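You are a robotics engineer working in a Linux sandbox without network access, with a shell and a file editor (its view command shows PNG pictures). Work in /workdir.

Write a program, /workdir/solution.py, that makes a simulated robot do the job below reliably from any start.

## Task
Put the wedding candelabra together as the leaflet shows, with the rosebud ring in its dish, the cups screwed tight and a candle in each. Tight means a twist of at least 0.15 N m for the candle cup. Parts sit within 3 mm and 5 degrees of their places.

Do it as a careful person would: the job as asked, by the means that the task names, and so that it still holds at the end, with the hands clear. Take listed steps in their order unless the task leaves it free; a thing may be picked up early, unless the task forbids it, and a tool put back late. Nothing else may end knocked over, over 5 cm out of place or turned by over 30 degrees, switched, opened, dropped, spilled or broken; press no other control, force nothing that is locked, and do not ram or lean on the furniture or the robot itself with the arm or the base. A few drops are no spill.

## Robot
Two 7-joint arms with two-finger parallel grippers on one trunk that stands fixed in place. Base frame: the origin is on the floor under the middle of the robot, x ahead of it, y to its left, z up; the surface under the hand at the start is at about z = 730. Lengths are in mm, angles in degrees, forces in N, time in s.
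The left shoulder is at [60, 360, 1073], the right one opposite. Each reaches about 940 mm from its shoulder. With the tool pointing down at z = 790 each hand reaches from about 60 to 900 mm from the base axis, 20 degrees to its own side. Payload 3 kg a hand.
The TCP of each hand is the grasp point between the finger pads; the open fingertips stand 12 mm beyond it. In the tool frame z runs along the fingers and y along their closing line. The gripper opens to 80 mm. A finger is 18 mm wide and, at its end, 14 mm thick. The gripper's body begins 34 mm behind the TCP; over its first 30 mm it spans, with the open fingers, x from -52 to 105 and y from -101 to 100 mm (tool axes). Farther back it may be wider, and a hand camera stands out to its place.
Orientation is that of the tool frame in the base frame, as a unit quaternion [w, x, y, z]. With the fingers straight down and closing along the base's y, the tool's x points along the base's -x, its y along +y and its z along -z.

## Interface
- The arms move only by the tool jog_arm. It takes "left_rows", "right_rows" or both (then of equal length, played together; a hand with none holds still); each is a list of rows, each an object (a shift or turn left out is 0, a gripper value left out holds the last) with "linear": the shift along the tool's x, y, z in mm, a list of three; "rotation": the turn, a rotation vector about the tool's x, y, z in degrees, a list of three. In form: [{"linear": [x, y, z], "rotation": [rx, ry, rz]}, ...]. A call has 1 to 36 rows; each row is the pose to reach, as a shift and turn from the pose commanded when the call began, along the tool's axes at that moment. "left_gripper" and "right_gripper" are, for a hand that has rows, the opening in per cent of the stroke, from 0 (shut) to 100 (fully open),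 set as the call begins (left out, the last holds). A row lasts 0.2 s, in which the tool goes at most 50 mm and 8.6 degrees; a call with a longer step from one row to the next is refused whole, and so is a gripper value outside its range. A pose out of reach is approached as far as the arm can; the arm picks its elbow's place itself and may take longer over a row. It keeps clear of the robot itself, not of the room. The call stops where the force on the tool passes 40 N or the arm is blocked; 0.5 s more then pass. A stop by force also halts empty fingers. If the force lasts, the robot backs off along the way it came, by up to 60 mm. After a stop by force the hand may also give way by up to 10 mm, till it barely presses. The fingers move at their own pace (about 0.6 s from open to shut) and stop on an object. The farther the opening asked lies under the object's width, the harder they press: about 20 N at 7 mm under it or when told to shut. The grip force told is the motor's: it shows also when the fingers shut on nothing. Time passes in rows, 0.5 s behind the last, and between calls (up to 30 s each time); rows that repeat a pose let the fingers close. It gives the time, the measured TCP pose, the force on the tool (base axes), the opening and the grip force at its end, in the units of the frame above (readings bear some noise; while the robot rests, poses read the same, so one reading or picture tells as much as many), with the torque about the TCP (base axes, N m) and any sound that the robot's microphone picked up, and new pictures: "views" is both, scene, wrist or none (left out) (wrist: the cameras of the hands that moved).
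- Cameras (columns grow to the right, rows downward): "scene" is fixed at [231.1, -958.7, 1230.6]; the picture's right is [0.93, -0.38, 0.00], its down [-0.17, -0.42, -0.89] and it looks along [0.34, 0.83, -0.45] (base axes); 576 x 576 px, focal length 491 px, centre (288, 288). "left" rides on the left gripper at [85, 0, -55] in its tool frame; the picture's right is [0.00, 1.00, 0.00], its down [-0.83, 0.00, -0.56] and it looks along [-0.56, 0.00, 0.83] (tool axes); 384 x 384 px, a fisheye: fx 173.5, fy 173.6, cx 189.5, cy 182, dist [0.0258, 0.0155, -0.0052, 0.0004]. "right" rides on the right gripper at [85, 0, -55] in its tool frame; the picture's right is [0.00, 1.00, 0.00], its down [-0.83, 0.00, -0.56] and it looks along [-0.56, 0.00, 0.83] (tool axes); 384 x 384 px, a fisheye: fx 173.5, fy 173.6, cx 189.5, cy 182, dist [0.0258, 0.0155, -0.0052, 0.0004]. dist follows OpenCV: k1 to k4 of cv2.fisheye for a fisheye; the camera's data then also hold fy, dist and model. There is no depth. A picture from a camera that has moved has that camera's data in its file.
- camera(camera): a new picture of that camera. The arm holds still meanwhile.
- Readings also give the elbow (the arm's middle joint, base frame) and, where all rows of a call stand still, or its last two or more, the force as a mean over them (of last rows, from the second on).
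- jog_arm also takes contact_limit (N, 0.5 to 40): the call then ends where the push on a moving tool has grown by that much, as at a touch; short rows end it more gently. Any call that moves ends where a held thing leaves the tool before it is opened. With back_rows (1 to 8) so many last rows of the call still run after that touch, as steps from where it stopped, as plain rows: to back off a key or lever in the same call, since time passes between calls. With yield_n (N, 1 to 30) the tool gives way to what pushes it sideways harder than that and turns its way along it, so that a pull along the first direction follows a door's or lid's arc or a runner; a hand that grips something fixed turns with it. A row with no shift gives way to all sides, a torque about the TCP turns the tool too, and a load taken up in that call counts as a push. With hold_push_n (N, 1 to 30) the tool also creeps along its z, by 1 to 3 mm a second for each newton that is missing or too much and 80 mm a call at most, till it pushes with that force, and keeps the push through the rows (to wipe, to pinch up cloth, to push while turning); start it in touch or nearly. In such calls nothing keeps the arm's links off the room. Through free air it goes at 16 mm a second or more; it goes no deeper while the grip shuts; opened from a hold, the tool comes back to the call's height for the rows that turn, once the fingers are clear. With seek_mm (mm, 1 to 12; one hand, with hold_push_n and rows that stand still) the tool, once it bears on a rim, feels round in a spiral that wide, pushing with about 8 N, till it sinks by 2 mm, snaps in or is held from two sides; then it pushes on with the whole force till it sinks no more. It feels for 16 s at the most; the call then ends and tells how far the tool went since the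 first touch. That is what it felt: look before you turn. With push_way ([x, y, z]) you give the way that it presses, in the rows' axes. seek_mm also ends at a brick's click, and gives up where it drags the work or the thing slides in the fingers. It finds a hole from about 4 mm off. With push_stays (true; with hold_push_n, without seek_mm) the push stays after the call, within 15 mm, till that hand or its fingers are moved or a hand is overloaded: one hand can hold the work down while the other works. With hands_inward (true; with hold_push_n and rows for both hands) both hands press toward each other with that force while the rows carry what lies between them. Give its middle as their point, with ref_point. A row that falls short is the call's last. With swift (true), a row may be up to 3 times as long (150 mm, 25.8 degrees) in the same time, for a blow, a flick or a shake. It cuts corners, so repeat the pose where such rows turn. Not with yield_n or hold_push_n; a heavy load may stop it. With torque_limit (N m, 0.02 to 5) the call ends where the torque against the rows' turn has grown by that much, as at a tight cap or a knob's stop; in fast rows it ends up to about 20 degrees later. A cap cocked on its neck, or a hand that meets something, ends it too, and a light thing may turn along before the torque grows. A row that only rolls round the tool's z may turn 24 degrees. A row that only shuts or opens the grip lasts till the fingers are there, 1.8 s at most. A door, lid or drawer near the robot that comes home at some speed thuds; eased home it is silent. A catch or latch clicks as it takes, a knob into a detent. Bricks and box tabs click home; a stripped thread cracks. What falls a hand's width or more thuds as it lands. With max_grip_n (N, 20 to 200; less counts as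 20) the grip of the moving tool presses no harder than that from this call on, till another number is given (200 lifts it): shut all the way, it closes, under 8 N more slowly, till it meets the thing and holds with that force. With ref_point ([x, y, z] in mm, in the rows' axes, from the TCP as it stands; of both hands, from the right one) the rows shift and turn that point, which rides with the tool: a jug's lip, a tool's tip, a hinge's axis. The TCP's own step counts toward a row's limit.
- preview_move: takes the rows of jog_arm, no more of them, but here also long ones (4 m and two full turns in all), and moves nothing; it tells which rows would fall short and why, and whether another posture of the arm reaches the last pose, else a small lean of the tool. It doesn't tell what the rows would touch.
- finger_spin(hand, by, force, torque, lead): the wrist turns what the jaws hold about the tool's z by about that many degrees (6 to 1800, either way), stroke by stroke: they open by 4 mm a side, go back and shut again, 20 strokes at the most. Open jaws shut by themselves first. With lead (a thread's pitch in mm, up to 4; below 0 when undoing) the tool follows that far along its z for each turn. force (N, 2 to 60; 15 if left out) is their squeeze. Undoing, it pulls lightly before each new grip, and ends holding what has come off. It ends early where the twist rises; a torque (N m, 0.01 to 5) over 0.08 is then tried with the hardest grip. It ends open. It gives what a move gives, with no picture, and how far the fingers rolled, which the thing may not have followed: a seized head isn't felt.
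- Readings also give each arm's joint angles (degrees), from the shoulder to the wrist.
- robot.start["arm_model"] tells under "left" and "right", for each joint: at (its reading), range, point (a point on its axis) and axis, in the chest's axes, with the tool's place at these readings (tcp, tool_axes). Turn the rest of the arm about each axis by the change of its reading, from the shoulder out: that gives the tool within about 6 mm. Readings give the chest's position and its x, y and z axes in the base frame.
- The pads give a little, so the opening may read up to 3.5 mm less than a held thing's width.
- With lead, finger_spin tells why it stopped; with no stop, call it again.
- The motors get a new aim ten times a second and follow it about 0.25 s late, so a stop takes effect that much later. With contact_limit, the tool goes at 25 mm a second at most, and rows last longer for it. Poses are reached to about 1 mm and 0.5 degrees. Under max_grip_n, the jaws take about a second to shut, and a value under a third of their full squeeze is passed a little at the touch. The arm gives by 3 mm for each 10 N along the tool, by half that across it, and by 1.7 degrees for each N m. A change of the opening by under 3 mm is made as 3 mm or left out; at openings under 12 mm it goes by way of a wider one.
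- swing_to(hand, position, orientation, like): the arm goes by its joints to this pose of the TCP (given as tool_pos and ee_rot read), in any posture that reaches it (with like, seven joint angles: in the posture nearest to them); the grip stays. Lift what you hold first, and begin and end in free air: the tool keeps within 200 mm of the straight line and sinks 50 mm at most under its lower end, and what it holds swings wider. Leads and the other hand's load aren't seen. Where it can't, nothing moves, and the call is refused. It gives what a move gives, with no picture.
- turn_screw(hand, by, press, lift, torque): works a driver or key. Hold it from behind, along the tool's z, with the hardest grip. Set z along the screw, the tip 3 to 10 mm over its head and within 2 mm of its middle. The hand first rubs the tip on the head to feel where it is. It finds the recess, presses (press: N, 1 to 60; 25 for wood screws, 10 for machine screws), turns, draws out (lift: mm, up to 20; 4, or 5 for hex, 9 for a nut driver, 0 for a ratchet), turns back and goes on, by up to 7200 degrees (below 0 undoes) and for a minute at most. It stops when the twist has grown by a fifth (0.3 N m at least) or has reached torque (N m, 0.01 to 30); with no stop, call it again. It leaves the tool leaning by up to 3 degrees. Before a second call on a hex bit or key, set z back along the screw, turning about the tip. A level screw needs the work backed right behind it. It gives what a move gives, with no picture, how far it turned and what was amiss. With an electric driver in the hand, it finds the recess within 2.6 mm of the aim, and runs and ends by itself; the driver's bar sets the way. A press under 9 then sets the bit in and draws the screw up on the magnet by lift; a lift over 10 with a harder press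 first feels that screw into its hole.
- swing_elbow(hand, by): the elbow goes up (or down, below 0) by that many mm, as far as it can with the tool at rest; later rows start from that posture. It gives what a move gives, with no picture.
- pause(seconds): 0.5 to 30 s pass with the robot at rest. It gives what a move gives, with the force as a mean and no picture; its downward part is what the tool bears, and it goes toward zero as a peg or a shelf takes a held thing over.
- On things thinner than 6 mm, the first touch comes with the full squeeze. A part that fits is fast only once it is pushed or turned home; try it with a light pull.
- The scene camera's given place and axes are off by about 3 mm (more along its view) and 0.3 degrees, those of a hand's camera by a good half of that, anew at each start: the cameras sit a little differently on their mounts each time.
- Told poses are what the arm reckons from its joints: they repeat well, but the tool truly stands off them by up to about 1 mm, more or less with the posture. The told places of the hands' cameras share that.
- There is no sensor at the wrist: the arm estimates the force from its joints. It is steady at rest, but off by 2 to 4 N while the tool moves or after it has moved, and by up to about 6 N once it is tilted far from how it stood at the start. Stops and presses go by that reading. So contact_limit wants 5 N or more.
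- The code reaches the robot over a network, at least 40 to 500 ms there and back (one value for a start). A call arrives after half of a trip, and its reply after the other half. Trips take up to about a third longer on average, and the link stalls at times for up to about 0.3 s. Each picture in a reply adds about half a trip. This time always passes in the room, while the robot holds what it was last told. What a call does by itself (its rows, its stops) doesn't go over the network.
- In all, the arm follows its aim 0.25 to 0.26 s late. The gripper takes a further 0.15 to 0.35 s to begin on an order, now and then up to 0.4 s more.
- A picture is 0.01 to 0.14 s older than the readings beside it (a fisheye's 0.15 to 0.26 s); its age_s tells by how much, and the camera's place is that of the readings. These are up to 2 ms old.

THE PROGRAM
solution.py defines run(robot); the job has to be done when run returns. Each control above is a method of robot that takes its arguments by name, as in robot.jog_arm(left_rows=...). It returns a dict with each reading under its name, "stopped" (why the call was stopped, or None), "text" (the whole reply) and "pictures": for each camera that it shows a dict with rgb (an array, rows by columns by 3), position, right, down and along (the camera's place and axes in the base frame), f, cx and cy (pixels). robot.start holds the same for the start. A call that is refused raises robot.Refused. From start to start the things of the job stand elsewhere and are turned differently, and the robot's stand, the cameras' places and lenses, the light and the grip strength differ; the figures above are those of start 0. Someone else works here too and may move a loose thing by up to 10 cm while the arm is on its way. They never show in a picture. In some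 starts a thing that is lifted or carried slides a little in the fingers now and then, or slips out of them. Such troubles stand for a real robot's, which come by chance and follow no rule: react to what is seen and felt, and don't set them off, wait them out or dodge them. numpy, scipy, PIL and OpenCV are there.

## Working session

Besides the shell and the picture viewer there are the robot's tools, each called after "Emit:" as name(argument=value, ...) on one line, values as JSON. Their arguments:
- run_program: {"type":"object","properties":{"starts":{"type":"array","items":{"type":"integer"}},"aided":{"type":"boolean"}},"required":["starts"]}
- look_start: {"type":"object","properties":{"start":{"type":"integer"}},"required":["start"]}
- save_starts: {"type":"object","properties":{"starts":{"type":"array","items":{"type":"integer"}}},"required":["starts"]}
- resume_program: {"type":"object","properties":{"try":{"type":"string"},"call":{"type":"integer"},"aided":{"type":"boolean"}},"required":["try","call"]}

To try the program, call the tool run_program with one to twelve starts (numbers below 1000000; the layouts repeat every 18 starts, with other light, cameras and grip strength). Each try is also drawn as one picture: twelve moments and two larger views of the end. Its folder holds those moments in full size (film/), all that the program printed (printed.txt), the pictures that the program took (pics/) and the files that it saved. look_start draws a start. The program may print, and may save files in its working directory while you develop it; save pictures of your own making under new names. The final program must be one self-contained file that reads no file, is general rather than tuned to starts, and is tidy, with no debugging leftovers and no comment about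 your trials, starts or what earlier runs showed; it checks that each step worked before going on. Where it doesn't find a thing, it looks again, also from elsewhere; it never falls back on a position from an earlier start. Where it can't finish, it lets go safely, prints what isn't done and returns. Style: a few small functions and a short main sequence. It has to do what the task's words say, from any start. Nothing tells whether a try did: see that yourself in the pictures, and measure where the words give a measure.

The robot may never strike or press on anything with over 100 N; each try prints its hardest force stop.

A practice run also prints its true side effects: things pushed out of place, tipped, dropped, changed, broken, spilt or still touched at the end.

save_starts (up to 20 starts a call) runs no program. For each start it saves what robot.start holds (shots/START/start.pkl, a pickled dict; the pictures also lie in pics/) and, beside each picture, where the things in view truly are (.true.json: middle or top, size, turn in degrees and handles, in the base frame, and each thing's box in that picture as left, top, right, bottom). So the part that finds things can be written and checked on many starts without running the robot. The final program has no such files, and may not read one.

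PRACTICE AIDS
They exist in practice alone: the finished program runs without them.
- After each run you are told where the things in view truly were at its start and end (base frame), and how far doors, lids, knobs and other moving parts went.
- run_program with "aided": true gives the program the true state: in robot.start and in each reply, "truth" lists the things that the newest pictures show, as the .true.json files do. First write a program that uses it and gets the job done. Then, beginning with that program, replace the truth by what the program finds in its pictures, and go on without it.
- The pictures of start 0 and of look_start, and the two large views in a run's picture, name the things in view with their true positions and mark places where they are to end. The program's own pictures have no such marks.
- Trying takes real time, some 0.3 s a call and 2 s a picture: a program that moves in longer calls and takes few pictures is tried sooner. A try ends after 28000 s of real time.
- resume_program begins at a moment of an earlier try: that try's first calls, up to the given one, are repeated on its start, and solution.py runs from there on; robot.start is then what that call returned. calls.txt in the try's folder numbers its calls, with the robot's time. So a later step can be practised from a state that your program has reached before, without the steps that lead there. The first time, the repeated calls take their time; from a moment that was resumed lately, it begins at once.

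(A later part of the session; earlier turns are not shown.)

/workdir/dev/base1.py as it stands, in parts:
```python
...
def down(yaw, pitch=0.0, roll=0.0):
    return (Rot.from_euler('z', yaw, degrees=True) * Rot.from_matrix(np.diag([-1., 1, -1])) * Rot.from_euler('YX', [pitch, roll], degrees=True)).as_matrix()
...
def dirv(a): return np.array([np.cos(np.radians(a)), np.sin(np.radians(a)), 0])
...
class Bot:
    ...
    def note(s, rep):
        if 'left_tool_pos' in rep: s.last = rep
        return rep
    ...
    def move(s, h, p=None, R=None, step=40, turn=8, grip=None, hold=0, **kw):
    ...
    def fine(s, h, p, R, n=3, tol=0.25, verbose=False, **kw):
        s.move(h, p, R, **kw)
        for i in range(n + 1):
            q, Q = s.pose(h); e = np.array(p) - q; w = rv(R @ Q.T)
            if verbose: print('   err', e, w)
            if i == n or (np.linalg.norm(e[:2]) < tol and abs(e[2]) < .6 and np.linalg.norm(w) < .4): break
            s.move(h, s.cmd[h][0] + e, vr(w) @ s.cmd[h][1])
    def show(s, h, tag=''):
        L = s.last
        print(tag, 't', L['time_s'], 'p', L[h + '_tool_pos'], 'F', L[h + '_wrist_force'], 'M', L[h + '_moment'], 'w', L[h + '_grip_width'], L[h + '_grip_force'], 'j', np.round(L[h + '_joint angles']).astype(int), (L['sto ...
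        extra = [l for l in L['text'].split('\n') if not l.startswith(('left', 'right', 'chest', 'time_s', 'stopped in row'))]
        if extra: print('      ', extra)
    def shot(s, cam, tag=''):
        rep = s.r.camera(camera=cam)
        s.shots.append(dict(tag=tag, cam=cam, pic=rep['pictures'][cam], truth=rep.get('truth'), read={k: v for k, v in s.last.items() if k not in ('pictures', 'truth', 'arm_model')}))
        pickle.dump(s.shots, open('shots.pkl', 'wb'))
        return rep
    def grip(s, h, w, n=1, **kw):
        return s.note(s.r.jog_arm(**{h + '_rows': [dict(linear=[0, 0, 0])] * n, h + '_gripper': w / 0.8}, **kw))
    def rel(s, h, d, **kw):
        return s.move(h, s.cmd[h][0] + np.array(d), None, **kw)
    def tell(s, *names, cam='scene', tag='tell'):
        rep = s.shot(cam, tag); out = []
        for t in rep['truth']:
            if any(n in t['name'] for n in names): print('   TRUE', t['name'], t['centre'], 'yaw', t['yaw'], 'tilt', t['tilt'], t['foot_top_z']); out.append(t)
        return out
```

Emit:
resume_program(try="004_start0", call=42, aided=true)

```text
start 0: the program ran to its end; ended at 177 s after 76 calls; force stops 0; side effects: none; picture: runs/006_start0/film.png
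truly, at the start (base frame, mm): candelabra foot middle [436.0, -96.0, 789.0], turned -65.0 degrees; flower dish middle [634.0, 91.0, 738.0], turned -15.0 degrees; rosebud ring middle [740.0, -102.0, 742.0], turned 15.0 degrees; column sleeve middle [793.0, 179.0, 757.0], turned 163.0 degrees; candelabra arm bar middle [632.0, -409.0, 745.0], turned -4.0 degrees; drip pan middle [598.0, -222.0, 736.0], turned 60.0 degrees; taper candle middle [704.0, -204.0, 793.0], turned -94.0 degrees; drip pan middle [930.0, -388.0, 736.0], turned 155.0 degrees; taper candle middle [699.0, -269.0, 793.0], turned -94.0 degrees; drip pan middle [561.0, -512.0, 736.0], turned 44.0 degrees; taper candle middle [695.0, -334.0, 793.0], turned -94.0 degrees; candle cup middle [436.0, -304.0, 744.0], turned 159.0 degrees; candle cup middle [657.0, -488.0, 744.0], turned 37.0 degrees; candle cup middle [577.0, -32.0, 744.0], turned -108.0 degrees; leaflet middle [911.0, -103.0, 863.0], turned -89.0 degrees; candle rack middle [699.0, -269.0, 747.0], turned -94.0 degrees
truly, at the end (base frame, mm): candelabra foot middle [379.0, 1.0, 789.0], turned 0.0 degrees; flower dish middle [635.0, 97.0, 738.0], turned -12.0 degrees; rosebud ring middle [740.0, -102.0, 742.0], turned 15.0 degrees; column sleeve middle [793.0, 179.0, 757.0], turned 163.0 degrees; candelabra arm bar middle [632.0, -409.0, 745.0], turned -4.0 degrees; drip pan middle [598.0, -222.0, 736.0], turned 60.0 degrees; taper candle middle [704.0, -204.0, 793.0], turned -94.0 degrees; drip pan middle [930.0, -388.0, 736.0], turned 155.0 degrees; taper candle middle [699.0, -269.0, 793.0], turned -94.0 degrees; drip pan middle [561.0, -512.0, 736.0], turned 44.0 degrees; taper candle middle [695.0, -334.0, 793.0], turned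 -94.0 degrees; candle cup middle [436.0, -304.0, 744.0], turned 159.0 degrees; candle cup middle [657.0, -488.0, 744.0], turned 37.0 degrees; candle cup middle [577.0, -32.0, 744.0], turned -108.0 degrees; canopy pole middle [655.0, 340.0, 813.0], turned -90.0 degrees; yellow potted plant middle [560.0, 324.0, 766.0], turned -90.0 degrees
] M [0.13, 0.22, 0.02] w 2.7 19.9 j [ 24  37  -3 112   3  32  19] 
   TRUE flower dish [635.0, 96.0, 768.0] yaw -11.0 tilt 12 [747.0, 789.0]
===== wall rolled
   TRUE flower dish [635.0, 95.0, 738.0] yaw -11.0 tilt 0 [730.0, 746.0]
 t 107.8 p [635.3, 146.6, 747.8] F [-0.9, 0.4, 3.6] M [0.2, 0.1, -0.01] w 20.1 0.1 j [ 10  42   9 113  18  23   1] 
gripped t 109.4 p [635.2, 146.7, 747.9] F [0.8, 0.1, 1.5] M [0.17, 0.1, -0.05] w 2.7 20.3 j [ 10  42   9 113  18  23   1] 
   TRUE flower dish [635.0, 96.0, 739.0] yaw -11.0 tilt 1 [730.0, 748.0]
lifted t 111.1 p [635.0, 147.6, 787.9] F [1.3, -0.8, -1.6] M [0.2, 0.1, 0.02] w 2.7 20.6 j [ 10  36   9 115  17  26   2] 
   TRUE flower dish [635.0, 97.0, 779.0] yaw -11.0 tilt 1 [770.0, 787.0]
moved t 119.6 p [634.8, 147.2, 787.7] F [0.9, -0.5, -0.6] M [0.22, 0.07, -0.03] w 2.7 20.3 j [  9  36  10 115  18  26   2] 
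   TRUE flower dish [634.0, 96.0, 779.0] yaw -11.0 tilt 1 [769.0, 789.0]
===== inner
   TRUE flower dish [635.0, 96.0, 738.0] yaw -11.0 tilt 0 [730.0, 746.0]
 t 128.9 p [635.9, 96.0, 745.5] F [1.3, -0.1, 5.2] M [0.1, 0.22, -0.11] w 49.6 0.1 j [ 26  44  -2 105   2  30  23] 
gripped t 135.7 p [635.3, 95.1, 746.0] F [1.2, 0.2, 0.9] M [0.08, 0.27, -0.08] w 69.3 0.1 j [ 26  44  -2 105   2  30  23] 
   TRUE flower dish [635.0, 96.0, 738.0] yaw -11.0 tilt 0 [730.0, 747.0]
lifted t 137.2 p [635.2, 95.3, 786.2] F [2.4, 0.0, 0.1] M [0.09, 0.16, 0.02] w 69.5 0.1 j [ 26  39  -2 107   2  34  23] 
   TRUE flower dish [635.0, 96.0, 779.0] yaw -11.0 tilt 0 [770.0, 787.0]
moved t 145.7 p [634.8, 95.3, 785.8] F [0.9, -0.7, -0.7] M [0.16, -0.01, -0.02] w 69.5 0.1 j [ 28  39  -3 107   4  34  22] 
   TRUE flower dish [634.0, 96.0, 778.0] yaw -11.0 tilt 0 [770.0, 786.0]
===== inner pitched
   TRUE flower dish [635.0, 97.0, 738.0] yaw -12.0 tilt 0 [730.0, 746.0]
 t 155.2 p [634.5, 97.1, 748.7] F [1.2, -0.4, -1.8] M [-0.01, 0.24, -0.21] w 49.8 0.1 j [18 71  3 53 11 96 18] 
gripped t 161.2 p [634.4, 97.0, 748.6] F [1.4, -0.4, -2.5] M [-0.02, 0.25, -0.2] w 69.9 0.1 j [18 71  3 53 11 96 18] 
   TRUE flower dish [635.0, 98.0, 738.0] yaw -12.0 tilt 0 [730.0, 746.0]
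lifted t 162.9 p [634.9, 97.6, 788.6] F [1.8, -0.1, -3.0] M [-0.08, 0.24, -0.23] w 69.9 0.0 j [18 66  3 56 11 98 18] 
   TRUE flower dish [635.0, 98.0, 778.0] yaw -12.0 tilt 0 [770.0, 787.0]
moved t 171.6 p [635.2, 97.1, 788.5] F [2.1, 0.9, -3.0] M [-0.07, 0.21, -0.12] w 70.1 0.1 j [18 66  4 56 10 98 19] 
   TRUE flower dish [636.0, 98.0, 778.0] yaw -12.0 tilt 1 [769.0, 787.0]
```

```bash
cd /workdir; cat $(ls -d runs/* | tail -1)/printed.txt | head -22
```

```text
===== wall straight
   TRUE flower dish [634.0, 91.0, 738.0] yaw -15.0 tilt 0 [730.0, 746.0]
 t 67.2 p [633.9, 142.7, 745.5] F [1.0, -0.3, 2.0] M [0.19, 0.05, -0.02] w 19.9 0.0 j [ 23  42  -2 110   3  28  19] 
gripped t 68.8 p [633.7, 142.3, 746.0] F [0.3, 0.0, 4.0] M [-0.06, 0.07, -0.06] w 5.1 20.1 j [ 22  42  -1 110   3  28  18] 
   TRUE flower dish [635.0, 93.0, 738.0] yaw -13.0 tilt 0 [730.0, 747.0]
lifted t 70.5 p [633.4, 142.5, 785.4] F [1.8, 0.0, -0.4] M [0.17, 0.14, -0.01] w 3.2 19.5 j [ 23  37  -2 112   3  31  19] 
   TRUE flower dish [635.0, 95.0, 768.0] yaw -12.0 tilt 12 [747.0, 789.0]
moved t 79.0 p [634.1, 142.8, 785.3] F [1.2, -0.7, 0.8] M [0.13, 0.06, -0.01] w 2.5 19.6 j [ 23  37  -2 112   2  32  19] 
   TRUE flower dish [635.0, 95.0, 765.0] yaw -11.0 tilt 12 [743.0, 787.0]
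===== wall straight 60
   TRUE flower dish [635.0, 93.0, 738.0] yaw -11.0 tilt 0 [730.0, 746.0]
 t 87.4 p [634.9, 144.1, 745.7] F [0.7, 0.0, 0.8] M [0.04, 0.05, -0.06] w 19.9 0.1 j [ 23  42  -2 110   4  28  18] 
gripped t 89.0 p [635.1, 144.1, 746.5] F [0.4, -0.1, 3.4] M [-0.13, -0.02, -0.08] w 4.4 20.0 j [ 23  42  -2 110   4  28  18] 
   TRUE flower dish [635.0, 95.0, 738.0] yaw -11.0 tilt 0 [730.0, 747.0]
lifted t 90.7 p [634.2, 143.8, 785.3] F [0.2, -0.1, 0.6] M [0.1, 0.11, -0.03] w 2.7 20.1 j [ 24  37  -3 112   3  32  18] 
   TRUE flower dish [634.0, 96.0, 768.0] yaw -11.0 tilt 12 [747.0, 789.0]
moved t 99.2 p [634.5, 143.5, 785.9] F [2.3, 0.0, -1.0] M [0.13, 0.22, 0.02] w 2.7 19.9 j [ 24  37  -3 112   3  32  19] 
   TRUE flower dish [635.0, 96.0, 768.0] yaw -11.0 tilt 12 [747.0, 789.0]
===== wall rolled
   TRUE flower dish [635.0, 95.0, 738.0] yaw -11.0 tilt 0 [730.0, 746.0]
 t 107.8 p [635.3, 146.6, 747.8] F [-0.9, 0.4, 3.6] M [0.2, 0.1, -0.01] w 20.1 0.1 j [ 10  42   9 113  18  23   1] 
gripped t 109.4 p [635.2, 146.7, 747.9] F [0.8, 0.1, 1.5] M [0.17, 0.1, -0.05] w 2.7 20.3 j [ 10  42   9 113  18  23   1] 
```

```bash
cd /workdir; cat > dev/e6.py <<'E'
def run(robot):
    b = Bot(robot); h = 'left'
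    F = np.array([379., 1, 730])
    b.move(h, [600, 90, 850], down(0))
    D = np.array([634., 91, 730]); R = down(0, 42)
    b.move(h, D + 60 * Z, R, grip=55)
    b.fine(h, D + 19 * Z, R, n=1, step=10); b.show(h)
    b.grip(h, 80); b.show(h, 'gripped')
    b.rel(h, [0, 0, 150], step=20); b.show(h, 'lifted'); b.tell('dish', cam=h, tag='held')
    b.fine(h, F + (19 + 125) * Z, R, step=20); b.show(h); b.tell('dish', 'foot', cam=h, tag='over')
    b.rel(h, [0, 0, -30], step=3, contact_limit=6); b.show(h); b.tell('dish', cam=h)
    b.move(h, np.r_[b.cmd[h][0][:2], 730 + 19 + 27], step=5, contact_limit=6); b.show(h); b.tell('dish', 'foot', cam=h, tag='on')
    b.grip(h, 55); b.tell('dish', 'foot', cam=h)
    b.rel(h, [0, 0, 130], step=20); b.show(h); b.tell('dish', 'foot', cam=h)
    # ring
    G = np.array([740., -102, 730])
    b.move(h, [650, -50, 930], down(0), grip=0)
    b.move(h, G + 80 * Z, down(0)); b.shot(h, 'ring')
    b.move(h, G + 17 * Z, down(0), step=5, contact_limit=6); b.show(h, 'inside')
    b.grip(h, 40); b.show(h, 'spread'); b.tell('ring', cam=h)
    b.rel(h, [0, 0, 30], step=10); b.tell('ring', cam=h); b.rel(h, [0, 0, -30], step=10)
    b.grip(h, 0); b.rel(h, [0, 0, 60], step=10)
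    b.move(h, G + 70 * Z, down(0), grip=80, hold=3)
    b.move(h, G + 17 * Z, down(0), step=3, contact_limit=6); b.show(h, 'outside'); b.tell('ring', cam=h)
    b.move(h, G + 70 * Z + 32 * dirv(90), down(0), grip=40, hold=3)
    b.move(h, G + 17 * Z + 32 * dirv(90), down(0), step=3, contact_limit=6); b.show(h, 'wall'); b.tell('ring', cam=h)
    b.grip(h, 0); b.show(h, 'wall gripped'); b.tell('ring', cam=h)
    b.rel(h, [0, 0, 30], step=10); b.show(h); b.tell('ring', cam=h, tag='ringheld')
E
cat dev/base1.py dev/e6.py > solution.py
```

```text
(no output)
```

Emit:
resume_program(try="004_start0", call=42, aided=true)

```text
start 0: the program ran to its end; ended at 116 s after 42 calls; force stops 0; side effects: none; picture: runs/007_start0/film.png
truly, at the start (base frame, mm): candelabra foot middle [436.0, -96.0, 789.0], turned -65.0 degrees; flower dish middle [634.0, 91.0, 738.0], turned -15.0 degrees; rosebud ring middle [740.0, -102.0, 742.0], turned 15.0 degrees; column sleeve middle [793.0, 179.0, 757.0], turned 163.0 degrees; candelabra arm bar middle [632.0, -409.0, 745.0], turned -4.0 degrees; drip pan middle [598.0, -222.0, 736.0], turned 60.0 degrees; taper candle middle [704.0, -204.0, 793.0], turned -94.0 degrees; drip pan middle [930.0, -388.0, 736.0], turned 155.0 degrees; taper candle middle [699.0, -269.0, 793.0], turned -94.0 degrees; drip pan middle [561.0, -512.0, 736.0], turned 44.0 degrees; taper candle middle [695.0, -334.0, 793.0], turned -94.0 degrees; candle cup middle [436.0, -304.0, 744.0], turned 159.0 degrees; candle cup middle [657.0, -488.0, 744.0], turned 37.0 degrees; candle cup middle [577.0, -32.0, 744.0], turned -108.0 degrees; leaflet middle [911.0, -103.0, 863.0], turned -89.0 degrees; candle rack middle [699.0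, -269.0, 747.0], turned -94.0 degrees
truly, at the end (base frame, mm): candelabra foot middle [379.0, 1.0, 789.0], turned 0.0 degrees; flower dish middle [379.0, 1.0, 770.0], turned -15.0 degrees; rosebud ring middle [740.0, -102.0, 742.0], turned 15.0 degrees; column sleeve middle [793.0, 179.0, 757.0], turned 163.0 degrees; candelabra arm bar middle [632.0, -409.0, 745.0], turned -4.0 degrees; drip pan middle [598.0, -222.0, 736.0], turned 60.0 degrees; taper candle middle [704.0, -204.0, 793.0], turned -94.0 degrees; drip pan middle [930.0, -388.0, 736.0], turned 155.0 degrees; taper candle middle [699.0, -269.0, 793.0], turned -94.0 degrees; drip pan middle [561.0, -512.0, 736.0], turned 44.0 degrees; taper candle middle [695.0, -334.0, 793.0], turned -94.0 degrees; candle cup middle [436.0, -304.0, 744.0], turned 159.0 degrees; candle cup middle [657.0, -488.0, 744.0], turned 37.0 degrees; candle cup middle [577.0, -32.0, 744.0], turned -108.0 degrees; leaflet middle [911.0, -103.0, 863.0], turned -89.0 degrees; candle rack middle [699.0, -269.0, 747.0], turned -94.0 degrees
1, 898.8] F [1.3, -0.8, -3.1] M [0.14, 0.25, -0.15] w 70.3 0.1 j [ 18  56   5  58  11 106  21] 
   TRUE flower dish [634.0, 92.0, 888.0] yaw -15.0 tilt 0 [880.0, 896.0]
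 t 81.5 p [379.2, 0.6, 873.9] F [1.0, 1.0, -3.1] M [0.03, 0.31, 0.11] w 70.5 0.1 j [ 29  25  11 116  22  74  27] 
   TRUE candelabra foot [379.0, 1.0, 789.0] yaw 0.0 tilt 0 [730.0, 849.0]
   TRUE flower dish [379.0, 1.0, 862.0] yaw -15.0 tilt 0 [854.0, 871.0]
 t 84.4 p [378.7, 0.6, 843.9] F [1.3, 1.0, -3.2] M [-0.04, 0.26, 0.09] w 70.5 0.0 j [ 29  28  11 116  22  71  26] 
   TRUE flower dish [378.0, 1.0, 833.0] yaw -15.0 tilt 0 [824.0, 841.0]
 t 88.1 p [379.0, 0.2, 781.6] F [1.3, 1.0, -2.2] M [-0.01, 0.14, -0.16] w 70.7 0.2 j [ 30  36  10 114  21  65  24] stopped in row 14 (left hand): the force on the tool changed by as muc
   TRUE candelabra foot [379.0, 1.0, 789.0] yaw 0.0 tilt 0 [730.0, 849.0]
   TRUE flower dish [379.0, 1.0, 770.0] yaw -15.0 tilt 0 [762.0, 779.0]
   TRUE candelabra foot [379.0, 1.0, 789.0] yaw 0.0 tilt 0 [730.0, 849.0]
   TRUE flower dish [379.0, 1.0, 770.0] yaw -15.0 tilt 0 [762.0, 778.0]
 t 91.7 p [378.7, 0.6, 911.4] F [1.3, 0.4, -2.2] M [-0.15, 0.16, -0.08] w 54.5 0.1 j [ 28  21  12 116  22  78  29] 
   TRUE candelabra foot [379.0, 1.0, 789.0] yaw 0.0 tilt 0 [730.0, 849.0]
   TRUE flower dish [379.0, 1.0, 770.0] yaw -15.0 tilt 0 [762.0, 778.0]
inside t 97.0 p [727.7, -91.9, 817.0] F [2.2, 0.2, 1.6] M [-0.04, 0.2, -0.03] w 0.0 14.4 j [34 79  1 28 -1 73 34] 
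spread t 98.5 p [727.7, -91.9, 817.0] F [2.0, 0.0, 1.5] M [-0.03, 0.19, -0.04] w 40.1 0.1 j [34 79  1 28 -1 73 34] 
   TRUE rosebud ring [740.0, -102.0, 742.0] yaw 15.0 tilt 0 [730.0, 755.0]
   TRUE rosebud ring [740.0, -102.0, 742.0] yaw 15.0 tilt 0 [730.0, 755.0]
outside t 109.5 p [728.5, -93.5, 825.9] F [0.5, 0.1, 1.0] M [0.03, 0.03, -0.02] w 79.4 0.0 j [34 80 -1 24  0 75 34] 
   TRUE rosebud ring [740.0, -102.0, 742.0] yaw 15.0 tilt 0 [730.0, 755.0]
wall t 113.2 p [738.6, -68.9, 779.9] F [0.9, 0.1, 1.2] M [0.05, 0.08, -0.03] w 39.5 0.0 j [32 82  0 26  0 71 32] 
   TRUE rosebud ring [740.0, -102.0, 742.0] yaw 15.0 tilt 0 [730.0, 755.0]
wall gripped t 114.5 p [738.6, -68.9, 779.9] F [0.9, 0.0, 1.1] M [0.05, 0.08, -0.03] w 0.0 15.4 j [32 82  0 26  0 71 32] 
   TRUE rosebud ring [740.0, -102.0, 742.0] yaw 15.0 tilt 0 [730.0, 755.0]
 t 116.1 p [738.1, -68.6, 808.9] F [1.8, 0.6, 1.2] M [0.01, 0.16, -0.06] w 0.0 15.6 j [32 74  1 37 -1 68 32] 
   TRUE rosebud ring [740.0, -102.0, 742.0] yaw 15.0 tilt 0 [730.0, 755.0]
```

```bash
cd /workdir; cat $(ls -d runs/* | tail -1)/printed.txt | head -12
```

```text
 t 67.8 p [634.1, 91.5, 749.3] F [1.4, -1.0, -2.3] M [0.12, 0.15, -0.14] w 54.9 0.0 j [18 71  4 52 10 96 18] 
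gripped t 73.4 p [634.0, 91.5, 749.3] F [1.5, -1.1, -2.8] M [0.13, 0.18, -0.15] w 70.3 0.0 j [18 71  4 52 10 96 18] 
lifted t 75.5 p [634.4, 92.1, 898.8] F [1.3, -0.8, -3.1] M [0.14, 0.25, -0.15] w 70.3 0.1 j [ 18  56   5  58  11 106  21] 
   TRUE flower dish [634.0, 92.0, 888.0] yaw -15.0 tilt 0 [880.0, 896.0]
 t 81.5 p [379.2, 0.6, 873.9] F [1.0, 1.0, -3.1] M [0.03, 0.31, 0.11] w 70.5 0.1 j [ 29  25  11 116  22  74  27] 
   TRUE candelabra foot [379.0, 1.0, 789.0] yaw 0.0 tilt 0 [730.0, 849.0]
   TRUE flower dish [379.0, 1.0, 862.0] yaw -15.0 tilt 0 [854.0, 871.0]
 t 84.4 p [378.7, 0.6, 843.9] F [1.3, 1.0, -3.2] M [-0.04, 0.26, 0.09] w 70.5 0.0 j [ 29  28  11 116  22  71  26] 
   TRUE flower dish [378.0, 1.0, 833.0] yaw -15.0 tilt 0 [824.0, 841.0]
 t 88.1 p [379.0, 0.2, 781.6] F [1.3, 1.0, -2.2] M [-0.01, 0.14, -0.16] w 70.7 0.2 j [ 30  36  10 114  21  65  24] stopped in row 14 (left hand): the force on the tool changed by as muc
   TRUE candelabra foot [379.0, 1.0, 789.0] yaw 0.0 tilt 0 [730.0, 849.0]
   TRUE flower dish [379.0, 1.0, 770.0] yaw -15.0 tilt 0 [762.0, 779.0]
```

```bash
cd /workdir; cat runs/007_start0/calls.txt | sed -n 18,26p; cat > dev/e7.py <<'E'
def run(robot):
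    b = Bot(robot); h = 'right'
    F = np.array([379., 1, 730])
    b.move('left', [400, 400, 1000], down(0))
    G = np.array([740., -102, 730]); yaw = -90
    b.move(h, [650, -150, 950], down(yaw), grip=0)
    b.move(h, G + 80 * Z, down(yaw)); b.shot(h, 'ring')
    b.move(h, G + 17 * Z, down(yaw), step=5, contact_limit=6); b.show(h, 'inside')
    b.grip(h, 40); b.show(h, 'spread'); b.tell('ring', cam=h)
    b.rel(h, [0, 0, 30], step=10); b.tell('ring', cam=h, tag='ringheld'); b.rel(h, [0, 0, -30], step=10)
    b.grip(h, 0); b.rel(h, [0, 0, 60], step=10)
    G = np.array(b.tell('ring', cam=h)[0]['centre']); G[2] = 730
    b.move(h, G + 70 * Z + 32 * dirv(180), down(yaw), grip=40, hold=3)
    b.move(h, G + 17 * Z + 32 * dirv(180), down(yaw), step=3, contact_limit=6); b.show(h, 'wall'); b.tell('ring', cam=h)
    b.grip(h, 0); b.show(h, 'wall gripped'); b.tell('ring', cam=h)
    b.rel(h, [0, 0, 30], step=10); b.show(h); b.tell('ring', cam=h, tag='ringheld'); b.rel(h, [0, 0, -30], step=10)
    b.grip(h, 40); b.rel(h, [0, 0, 60], step=10)
    G = np.array(b.tell('ring', cam=h)[0]['centre']); G[2] = 730
    b.move(h, G + 70 * Z, down(yaw), grip=80, hold=3)
    b.move(h, G + 17 * Z, down(yaw), step=3, contact_limit=6); b.show(h, 'outside'); b.tell('ring', cam=h)
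    b.grip(h, 0); b.show(h, 'gripped'); b.tell('ring', cam=h)
    b.rel(h, [0, 0, 30], step=10); b.show(h); b.tell('ring', cam=h, tag='ringheld')
E
cat dev/base1.py dev/e7.py > solution.py
```

```text
18 23.6 s camera
19 25.4 s jog_arm
20 27.6 s jog_arm
21 29.4 s jog_arm
22 29.4 s camera
23 31.1 s jog_arm
24 32.9 s jog_arm
25 34.5 s jog_arm
26 34.6 s camera
```

```bash
cd /workdir; sed -n 40,85p runs/007_start0/calls.txt | tr '\n' ';'
```

```text
40 58.3 s jog_arm;41 60.1 s jog_arm;42 61.3 s jog_arm;43 63.4 s jog_arm;44 65.4 s jog_arm;45 67.0 s jog_arm;46 67.8 s jog_arm;47 73.4 s jog_arm;48 75.5 s jog_arm;49 75.6 s camera;50 79.1 s jog_arm;51 79.9 s jog_arm;52 80.7 s jog_arm;53 81.5 s jog_arm;54 81.5 s camera;55 84.4 s jog_arm;56 84.5 s camera;57 88.1 s jog_arm;58 88.1 s camera;59 89.6 s jog_arm;60 89.7 s camera;61 91.7 s jog_arm;62 91.8 s camera;63 94.0 s jog_arm;64 95.7 s jog_arm;65 95.8 s camera;66 97.0 s jog_arm;67 98.5 s jog_arm;68 98.5 s camera;69 100.0 s jog_arm;70 100.1 s camera;71 101.5 s jog_arm;72 102.7 s jog_arm;73 104.7 s jog_arm;74 105.6 s jog_arm;75 107.7 s jog_arm;76 109.5 s jog_arm;77 109.6 s camera;78 111.0 s jog_arm;79 113.2 s jog_arm;80 113.3 s camera;81 114.5 s jog_arm;82 114.6 s camera;83 116.1 s jog_arm;84 116.2 s camera;
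```

Emit:
resume_program(try="007_start0", call=61, aided=true)

```text
start 0: the program ran to its end; ended at 135 s after 31 calls; force stops 1, the hardest at 40 N; side effects: none; picture: runs/008_start0/film.png
truly, at the start (base frame, mm): candelabra foot middle [436.0, -96.0, 789.0], turned -65.0 degrees; flower dish middle [634.0, 91.0, 738.0], turned -15.0 degrees; rosebud ring middle [740.0, -102.0, 742.0], turned 15.0 degrees; column sleeve middle [793.0, 179.0, 757.0], turned 163.0 degrees; candelabra arm bar middle [632.0, -409.0, 745.0], turned -4.0 degrees; drip pan middle [598.0, -222.0, 736.0], turned 60.0 degrees; taper candle middle [704.0, -204.0, 793.0], turned -94.0 degrees; drip pan middle [930.0, -388.0, 736.0], turned 155.0 degrees; taper candle middle [699.0, -269.0, 793.0], turned -94.0 degrees; drip pan middle [561.0, -512.0, 736.0], turned 44.0 degrees; taper candle middle [695.0, -334.0, 793.0], turned -94.0 degrees; candle cup middle [436.0, -304.0, 744.0], turned 159.0 degrees; candle cup middle [657.0, -488.0, 744.0], turned 37.0 degrees; candle cup middle [577.0, -32.0, 744.0], turned -108.0 degrees; leaflet middle [911.0, -103.0, 863.0], turned -89.0 degrees; candle rack middle [699.0, -269.0, 747.0], turned -94.0 degrees
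truly, at the end (base frame, mm): candelabra foot middle [379.0, 1.0, 789.0], turned 0.0 degrees; flower dish middle [379.0, 1.0, 770.0], turned -15.0 degrees; rosebud ring middle [724.0, -104.0, 742.0], turned 15.0 degrees; candelabra arm bar middle [632.0, -409.0, 745.0], turned -4.0 degrees; drip pan middle [598.0, -222.0, 736.0], turned 60.0 degrees; taper candle middle [704.0, -204.0, 793.0], turned -94.0 degrees; drip pan middle [930.0, -388.0, 736.0], turned 155.0 degrees; taper candle middle [699.0, -269.0, 793.0], turned -94.0 degrees; drip pan middle [561.0, -512.0, 736.0], turned 44.0 degrees; taper candle middle [695.0, -334.0, 793.0], turned -94.0 degrees; candle cup middle [436.0, -304.0, 744.0], turned 159.0 degrees; candle cup middle [657.0, -488.0, 744.0], turned 37.0 degrees; candle cup middle [577.0, -32.0, 744.0], turned -108.0 degrees; leaflet middle [911.0, -103.0, 863.0], turned -89.0 degrees; candle rack middle [699.0, -269.0, 747.0], turned -94.0 degrees; pink potted plant middle [560.0, 402.0, 766.0], turned -90.0 degrees
inside t 102.4 p [740.5, -102.2, 748.2] F [0.6, 0.3, -2.0] M [0.02, 0.01, 0.19] w 0.0 15.7 j [ 21  58   0  77   0  45 111] 
spread t 108.0 p [740.6, -102.2, 747.0] F [1.0, -0.1, -1.3] M [0.1, 0.12, 0.06] w 12.0 0.1 j [ 21  58   0  77   0  45 111] 
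   TRUE rosebud ring [741.0, -102.0, 743.0] yaw 16.0 tilt 0 [730.0, 755.0]
   TRUE rosebud ring [741.0, -103.0, 773.0] yaw 16.0 tilt 0 [760.0, 786.0]
   TRUE rosebud ring [741.0, -103.0, 742.0] yaw 16.0 tilt 0 [730.0, 755.0]
wall t 119.7 p [709.7, -103.2, 747.6] F [-0.9, 1.4, -2.1] M [-0.13, -0.21, -0.06] w 40.1 0.1 j [ 24  53  -3  87   4  40 109] 
   TRUE rosebud ring [741.0, -103.0, 742.0] yaw 16.0 tilt 0 [730.0, 755.0]
wall gripped t 121.0 p [709.6, -103.3, 747.2] F [-1.1, 1.3, -2.1] M [-0.13, -0.23, -0.05] w 24.3 20.4 j [ 24  53  -3  87   4  40 109] 
   TRUE rosebud ring [741.0, -104.0, 743.0] yaw 14.0 tilt 0 [730.0, 755.0]
 t 122.6 p [709.2, -103.3, 777.2] F [-0.3, 0.8, -2.2] M [-0.04, 0.01, -0.1] w 24.1 19.8 j [ 25  49  -4  89   4  42 109] 
   TRUE rosebud ring [741.0, -104.0, 773.0] yaw 14.0 tilt 0 [760.0, 785.0]
   TRUE rosebud ring [741.0, -104.0, 742.0] yaw 14.0 tilt 0 [730.0, 755.0]
outside t 132.2 p [741.6, -103.8, 766.2] F [-0.9, 2.1, -0.3] M [-0.28, -0.21, 0.07] w 80.0 0.0 j [ 24  56  -4  78   5  46 108] stopped in row 14 (right hand): the force on the tool changed by as mu
   TRUE rosebud ring [742.0, -104.0, 742.0] yaw 14.0 tilt 0 [730.0, 755.0]
gripped t 133.6 p [741.2, -104.2, 767.9] F [-0.7, 1.9, -1.6] M [-0.07, 0.17, -0.03] w 0.0 16.0 j [ 24  56  -4  79   5  46 108] stopped in row 1 (right hand): the force on the tool passed its limit 
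       ['stops so far: 1, the hardest at 40 N']
   TRUE rosebud ring [724.0, -105.0, 742.0] yaw 15.0 tilt 0 [730.0, 755.0]
 t 135.2 p [742.5, -103.6, 798.2] F [-0.2, 1.9, -2.1] M [-0.07, 0.06, -0.05] w 0.0 15.2 j [ 24  52  -4  80   5  48 108] 
       ['stops so far: 1, the hardest at 40 N']
   TRUE rosebud ring [724.0, -104.0, 742.0] yaw 15.0 tilt 0 [730.0, 755.0]
```

```bash
cd /workdir; cat > dev/e8.py <<'E'
def run(robot):
    b = Bot(robot); h = 'right'
    F = np.array([379., 1, 730])
    b.move('left', [400, 400, 1000], down(0))
    G = np.array([740., -102, 730]); yaw = -90
    b.move(h, [650, -150, 950], down(yaw), grip=0)
    b.move(h, G + 80 * Z, down(yaw))
    b.move(h, G + 17 * Z, down(yaw), step=10); b.grip(h, 40)
    b.rel(h, [0, 0, 150], step=20); b.move(h, [480, -200, 900], down(0), step=20); b.move(h, [480, -200, 748], down(0), step=20); b.grip(h, 0); b.rel(h, [0, 0, 60])
    def trial(name, R, off, z, w0, w1, **kw):
        print('=====', name)
        D = np.array(b.tell('ring', cam=h)[0]['centre']); D[2] = 730
        b.move(h, D + off + 70 * Z, R, grip=w0, hold=2)
        b.fine(h, D + off + z * Z, R, n=1, step=10); b.show(h)
        b.grip(h, w1, n=1, **kw); b.show(h, 'gripped'); b.tell('ring', cam=h)
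        b.rel(h, [0, 0, 40], step=10); b.show(h, 'lifted'); b.tell('ring', cam=h, tag=name)
        b.rel(h, [-60, 0, 0], step=20);  b.rel(h, [60, 0, 0], step=20); b.note(robot.pause(seconds=5)); b.show(h, 'moved'); b.tell('ring', cam=h)
        b.rel(h, [0, 0, -39], step=5); b.grip(h, w0, n=2); b.rel(h, [0, 0, 70])
    trial('pitched 7', down(0, 42), 0 * Z, 25 + 15 - 7, 0, 40)
    trial('pitched 11', down(0, 42), 0 * Z, 25 + 15 - 11, 0, 40)
    trial('chord', down(0), 31 * dirv(0), 25 + 12 - 11, 80, 0)
E
cat dev/base1.py dev/e8.py > solution.py
```

```text
(no output)
```

Emit:
resume_program(try="007_start0", call=61, aided=true)

```text
start 0: the program ran to its end; ended at 189 s after 55 calls; force stops 0; side effects: none; picture: runs/009_start0/film.png
truly, at the start (base frame, mm): candelabra foot middle [436.0, -96.0, 789.0], turned -65.0 degrees; flower dish middle [634.0, 91.0, 738.0], turned -15.0 degrees; rosebud ring middle [740.0, -102.0, 742.0], turned 15.0 degrees; column sleeve middle [793.0, 179.0, 757.0], turned 163.0 degrees; candelabra arm bar middle [632.0, -409.0, 745.0], turned -4.0 degrees; drip pan middle [598.0, -222.0, 736.0], turned 60.0 degrees; taper candle middle [704.0, -204.0, 793.0], turned -94.0 degrees; drip pan middle [930.0, -388.0, 736.0], turned 155.0 degrees; taper candle middle [699.0, -269.0, 793.0], turned -94.0 degrees; drip pan middle [561.0, -512.0, 736.0], turned 44.0 degrees; taper candle middle [695.0, -334.0, 793.0], turned -94.0 degrees; candle cup middle [436.0, -304.0, 744.0], turned 159.0 degrees; candle cup middle [657.0, -488.0, 744.0], turned 37.0 degrees; candle cup middle [577.0, -32.0, 744.0], turned -108.0 degrees; leaflet middle [911.0, -103.0, 863.0], turned -89.0 degrees; candle rack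 middle [699.0, -269.0, 747.0], turned -94.0 degrees
truly, at the end (base frame, mm): candelabra foot middle [379.0, 1.0, 789.0], turned 0.0 degrees; flower dish middle [379.0, 1.0, 770.0], turned -15.0 degrees; rosebud ring middle [456.0, -205.0, 742.0], turned 91.0 degrees; column sleeve middle [793.0, 179.0, 757.0], turned 163.0 degrees; candelabra arm bar middle [632.0, -409.0, 745.0], turned -4.0 degrees; drip pan middle [598.0, -222.0, 736.0], turned 60.0 degrees; taper candle middle [704.0, -204.0, 793.0], turned -94.0 degrees; drip pan middle [930.0, -388.0, 736.0], turned 155.0 degrees; taper candle middle [699.0, -269.0, 793.0], turned -94.0 degrees; drip pan middle [561.0, -512.0, 736.0], turned 44.0 degrees; taper candle middle [695.0, -334.0, 793.0], turned -94.0 degrees; candle cup middle [436.0, -304.0, 744.0], turned 159.0 degrees; candle cup middle [657.0, -488.0, 744.0], turned 37.0 degrees; candle cup middle [577.0, -32.0, 744.0], turned -108.0 degrees; candle rack middle [699.0, -269.0, 747.0], turned -94.0 degrees; pink potted plant middle [560.0, 402.0, 766.0], turned -90.0 degrees
===== pitched 7
   TRUE rosebud ring [479.0, -201.0, 742.0] yaw 106.0 tilt 0 [730.0, 755.0]
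 t 121.7 p [478.8, -200.3, 763.6] F [0.6, 1.7, -1.7] M [0.04, 0.09, 0.36] w 0.0 15.9 j [  2  39  15 114   2  69  16] 
gripped t 127.3 p [479.3, -200.3, 763.9] F [0.5, 1.7, 0.9] M [-0.02, 0.12, 0.32] w 14.1 0.1 j [  2  39  15 114   2  69  16] 
   TRUE rosebud ring [480.0, -201.0, 743.0] yaw 106.0 tilt 0 [730.0, 755.0]
lifted t 129.0 p [479.0, -200.9, 803.3] F [-0.2, 1.8, -2.3] M [-0.01, 0.15, 0.36] w 14.1 0.0 j [  1  34  16 115   3  73  16] 
   TRUE rosebud ring [480.0, -202.0, 782.0] yaw 106.0 tilt 0 [769.0, 795.0]
moved t 137.5 p [479.2, -200.8, 803.2] F [0.9, 2.5, -0.5] M [-0.06, 0.0, 0.45] w 14.1 0.0 j [  2  34  15 115   3  73  16] 
   TRUE rosebud ring [480.0, -202.0, 782.0] yaw 106.0 tilt 1 [769.0, 795.0]
===== pitched 11
   TRUE rosebud ring [480.0, -201.0, 742.0] yaw 106.0 tilt 0 [730.0, 755.0]
 t 146.3 p [479.6, -201.2, 759.3] F [0.4, 3.5, -2.4] M [0.01, 0.15, 0.4] w 0.0 15.9 j [  2  39  14 114   3  68  15] 
gripped t 151.9 p [479.8, -201.4, 759.6] F [0.8, 1.1, -0.2] M [0.09, 0.28, 0.37] w 13.5 0.1 j [  3  39  14 114   2  68  15] 
   TRUE rosebud ring [479.0, -202.0, 743.0] yaw 106.0 tilt 0 [730.0, 755.0]
lifted t 153.6 p [479.9, -201.7, 799.2] F [2.5, 3.0, -2.7] M [-0.07, 0.3, 0.47] w 13.5 0.1 j [  2  34  15 116   3  72  15] 
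   TRUE rosebud ring [479.0, -203.0, 782.0] yaw 106.0 tilt 0 [769.0, 795.0]
moved t 162.1 p [479.9, -201.4, 799.4] F [0.9, 2.7, -3.2] M [-0.07, 0.32, 0.37] w 13.5 0.0 j [  1  34  16 116   3  72  15] 
   TRUE rosebud ring [480.0, -203.0, 782.0] yaw 106.0 tilt 0 [770.0, 795.0]
===== chord
   TRUE rosebud ring [480.0, -203.0, 742.0] yaw 106.0 tilt 0 [730.0, 755.0]
 t 171.5 p [510.4, -203.1, 755.7] F [0.2, 1.0, -1.0] M [0.1, 0.28, 0.05] w 79.6 0.1 j [ 11  28   6 139 -13  14  29] 
gripped t 173.1 p [510.5, -203.0, 755.7] F [0.3, 1.0, -0.8] M [0.07, 0.29, 0.02] w 0.0 15.1 j [ 10  28   6 139 -13  14  29] 
   TRUE rosebud ring [456.0, -205.0, 742.0] yaw 91.0 tilt 0 [730.0, 755.0]
lifted t 175.0 p [510.5, -203.5, 796.2] F [2.0, 2.0, -3.4] M [-0.06, 0.23, 0.0] w 0.0 15.8 j [  8  21   9 141 -10  19  27] 
   TRUE rosebud ring [456.0, -205.0, 742.0] yaw 91.0 tilt 0 [730.0, 755.0]
moved t 183.6 p [510.6, -203.3, 795.9] F [0.1, -0.2, -2.8] M [0.04, 0.12, -0.14] w 0.0 15.8 j [  8  21   9 141 -10  19  26] 
   TRUE rosebud ring [456.0, -205.0, 742.0] yaw 91.0 tilt 0 [730.0, 755.0]
```

```bash
cd /workdir; cat > dev/e9.py <<'E'
def run(robot):
    b = Bot(robot); h = 'right'
    F = np.array([379., 1, 730])
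    D = np.array([456., -205, 730]); R = down(0, 42)
    b.move(h, D + 80 * Z, R, grip=0, hold=2)
    b.fine(h, D + 32.5 * Z, R, n=1, step=10); b.grip(h, 40); b.show(h, 'gripped')
    b.rel(h, [0, 0, 140], step=20); b.tell('ring', cam=h)
    b.fine(h, F + 165 * Z, R, step=20); b.show(h); b.tell('ring', 'foot', cam=h, tag='over')
    b.move(h, np.r_[b.cmd[h][0][:2], 730 + 32.5 + 32], step=5, contact_limit=8); b.show(h); b.tell('ring', 'foot', cam=h, tag='on')
    b.grip(h, 13); b.show(h, 'to 13'); b.tell('ring', 'foot', cam=h)
    b.rel(h, [0, 0, 12], step=4, contact_limit=8); b.show(h); b.tell('ring', 'foot', cam=h)
    b.grip(h, 30); b.show(h, 'to 30'); b.tell('ring', 'foot', cam=h)
    b.rel(h, [0, 0, 100], step=20); b.tell('ring', 'foot', 'dish', cam=h, tag='ring in')
    b.move(h, [400, -400, 950], down(0))
    # sleeve
    h = 'left'; S = np.array([793., 179, 730]); R = down(0)
    b.move(h, [700, 200, 900], R, grip=45); b.move(h, S + 100 * Z, R)
    b.fine(h, S + 56 * Z, R, n=1, step=10); b.grip(h, 0); b.show(h, 'sleeve'); b.tell('sleeve', cam=h)
    b.rel(h, [-30, 0, 140], step=20); b.tell('sleeve', cam=h, tag='sleeve held')
    b.fine(h, F + (56 + 125) * Z, R, step=30); b.show(h); b.tell('sleeve', 'foot', cam=h, tag='over')
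    b.move(h, np.r_[b.cmd[h][0][:2], 730 + 56 + 28], step=5, contact_limit=8); b.show(h); b.tell('sleeve', 'foot', cam=h, tag='on')
    b.grip(h, 45); b.rel(h, [0, 0, 70], step=20); b.tell('sleeve', 'ring', 'foot', cam=h, tag='sleeve on')
    b.move(h, [400, 400, 950], down(0))
    # bar
    h = 'right'; B = np.array([632., -409, 730]); R = down(-4)
    b.move(h, B + 150 * Z, R, grip=45); b.move(h, B + 60 * Z, R); b.shot(h, 'bar above')
    b.fine(h, B + 17 * Z, R, n=1, step=10); b.grip(h, 0); b.show(h, 'bar'); b.tell('bar', cam=h)
    b.rel(h, [0, 0, 160], step=20); b.tell('bar', cam=h, tag='bar held')
    R = down(90)
    b.fine(h, F + (17 + 125) * Z, R, step=30); b.show(h); b.tell('bar', 'foot', cam=h, tag='over')
    b.move(h, np.r_[b.cmd[h][0][:2], 730 + 17 + 80], step=3, contact_limit=8); b.show(h); b.tell('bar', 'foot', cam=h, tag='on')
    b.grip(h, 45); b.rel(h, [0, 0, 70], step=20); b.tell('sleeve', 'bar', 'foot', cam=h, tag='bar on')
E
cat dev/base1.py dev/e9.py > solution.py; tail -2 runs/009_start0/calls.txt
```

```text
115 187.8 s jog_arm
116 188.8 s jog_arm
```

Emit:
resume_program(try="009_start0", call=115, aided=true)

```text
start 0: the program ran to its end; ended at 273 s after 59 calls; force stops 2, the hardest at 53 N; side effects: none; picture: runs/010_start0/film.png
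truly, at the start (base frame, mm): candelabra foot middle [436.0, -96.0, 789.0], turned -65.0 degrees; flower dish middle [634.0, 91.0, 738.0], turned -15.0 degrees; rosebud ring middle [740.0, -102.0, 742.0], turned 15.0 degrees; column sleeve middle [793.0, 179.0, 757.0], turned 163.0 degrees; candelabra arm bar middle [632.0, -409.0, 745.0], turned -4.0 degrees; drip pan middle [598.0, -222.0, 736.0], turned 60.0 degrees; taper candle middle [704.0, -204.0, 793.0], turned -94.0 degrees; drip pan middle [930.0, -388.0, 736.0], turned 155.0 degrees; taper candle middle [699.0, -269.0, 793.0], turned -94.0 degrees; drip pan middle [561.0, -512.0, 736.0], turned 44.0 degrees; taper candle middle [695.0, -334.0, 793.0], turned -94.0 degrees; candle cup middle [436.0, -304.0, 744.0], turned 159.0 degrees; candle cup middle [657.0, -488.0, 744.0], turned 37.0 degrees; candle cup middle [577.0, -32.0, 744.0], turned -108.0 degrees; leaflet middle [911.0, -103.0, 863.0], turned -89.0 degrees; candle rack middle [699.0, -269.0, 747.0], turned -94.0 degrees
truly, at the end (base frame, mm): candelabra foot middle [379.0, 0.0, 789.0], turned 0.0 degrees; flower dish middle [379.0, 1.0, 770.0], turned -15.0 degrees; rosebud ring middle [656.0, -398.0, 760.0], turned 95.0 degrees; column sleeve middle [379.0, 1.0, 792.0], turned 165.0 degrees; candelabra arm bar middle [632.0, -407.0, 745.0], turned -4.0 degrees; drip pan middle [598.0, -222.0, 736.0], turned 60.0 degrees; taper candle middle [706.0, -198.0, 793.0], turned -92.0 degrees; drip pan middle [930.0, -388.0, 736.0], turned 155.0 degrees; taper candle middle [701.0, -263.0, 793.0], turned -94.0 degrees; drip pan middle [561.0, -512.0, 736.0], turned 44.0 degrees; taper candle middle [697.0, -327.0, 793.0], turned -93.0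 degrees; candle cup middle [436.0, -304.0, 744.0], turned 159.0 degrees; candle cup middle [657.0, -488.0, 744.0], turned 37.0 degrees; candle cup middle [577.0, -32.0, 744.0], turned -108.0 degrees; pink potted plant middle [560.0, 402.0, 766.0], turned -90.0 degrees; yellow potted plant middle [560.0, 324.0, 766.0], turned -90.0 degrees
lower dish [379.0, 1.0, 770.0] yaw -15.0 tilt 0 [762.0, 778.0]
   TRUE rosebud ring [380.0, -1.0, 877.0] yaw 91.0 tilt 0 [865.0, 890.0]
sleeve t 232.5 p [792.6, 179.0, 786.3] F [1.0, -2.0, 2.3] M [0.21, 0.04, 0.02] w 25.5 19.8 j [14 59  0 69  1 52 13] 
   TRUE column sleeve [793.0, 180.0, 757.0] yaw 164.0 tilt 0 [730.0, 784.0]
   TRUE column sleeve [762.0, 179.0, 897.0] yaw 164.0 tilt 0 [869.0, 924.0]
 t 241.2 p [379.7, 1.4, 910.4] F [1.2, -0.7, -0.6] M [0.08, 0.24, -0.01] w 25.1 20.5 j [ 36   4  12 141  -1  35  50] 
   TRUE candelabra foot [379.0, 0.0, 789.0] yaw 0.0 tilt 0 [730.0, 849.0]
   TRUE column sleeve [379.0, 2.0, 878.0] yaw 165.0 tilt 0 [851.0, 905.0]
 t 245.8 p [379.5, 0.3, 825.5] F [0.8, -1.8, 1.4] M [0.17, 0.08, 0.07] w 25.1 20.0 j [ 38  16  10 141  -7  23  54] stopped in row 20 (left hand): the force on the tool changed by as muc
   TRUE candelabra foot [379.0, 0.0, 789.0] yaw 0.0 tilt 0 [730.0, 849.0]
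   TRUE column sleeve [379.0, 1.0, 792.0] yaw 165.0 tilt 1 [765.0, 819.0]
   TRUE candelabra foot [379.0, 0.0, 789.0] yaw 0.0 tilt 0 [730.0, 849.0]
   TRUE rosebud ring [416.0, -402.0, 933.0] yaw 91.0 tilt 42 [893.0, 974.0]
   TRUE column sleeve [379.0, 1.0, 792.0] yaw 165.0 tilt 0 [765.0, 819.0]
bar t 258.7 p [638.3, -409.5, 789.6] F [0.3, 0.1, 0.9] M [0.01, 0.17, 0.1] w 0.0 16.1 j [-10  32   5 120  -5  28   3] 
       ['stops so far: 2, the hardest at 53 N']
   TRUE candelabra arm bar [632.0, -407.0, 745.0] yaw -4.0 tilt 0 [730.0, 760.0]
   TRUE candelabra arm bar [632.0, -407.0, 745.0] yaw -4.0 tilt 0 [730.0, 760.0]
 t 267.5 p [379.5, 1.3, 872.1] F [-1.2, 3.1, -0.3] M [-0.19, -0.04, -0.05] w 0.0 16.2 j [ 15  11  32 141 -12  30 -33] 
       ['stops so far: 2, the hardest at 53 N']
   TRUE candelabra foot [379.0, 0.0, 789.0] yaw 0.0 tilt 0 [730.0, 849.0]
   TRUE candelabra arm bar [632.0, -407.0, 745.0] yaw -4.0 tilt 0 [730.0, 760.0]
 t 269.5 p [379.9, 0.8, 861.7] F [-1.1, 2.3, -1.4] M [-0.25, -0.02, 0.02] w 0.0 15.9 j [ 15  13  31 141 -14  29 -31] stopped in row 6 (right hand): the force on the tool changed by as muc
       ['stops so far: 2, the hardest at 53 N']
   TRUE candelabra foot [379.0, 0.0, 789.0] yaw 0.0 tilt 0 [730.0, 849.0]
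   TRUE candelabra arm bar [632.0, -407.0, 745.0] yaw -4.0 tilt 0 [730.0, 760.0]
   TRUE candelabra foot [379.0, 0.0, 789.0] yaw 0.0 tilt 0 [730.0, 849.0]
   TRUE column sleeve [379.0, 1.0, 792.0] yaw 165.0 tilt 0 [765.0, 819.0]
   TRUE candelabra arm bar [632.0, -407.0, 745.0] yaw -4.0 tilt 0 [730.0, 760.0]
```

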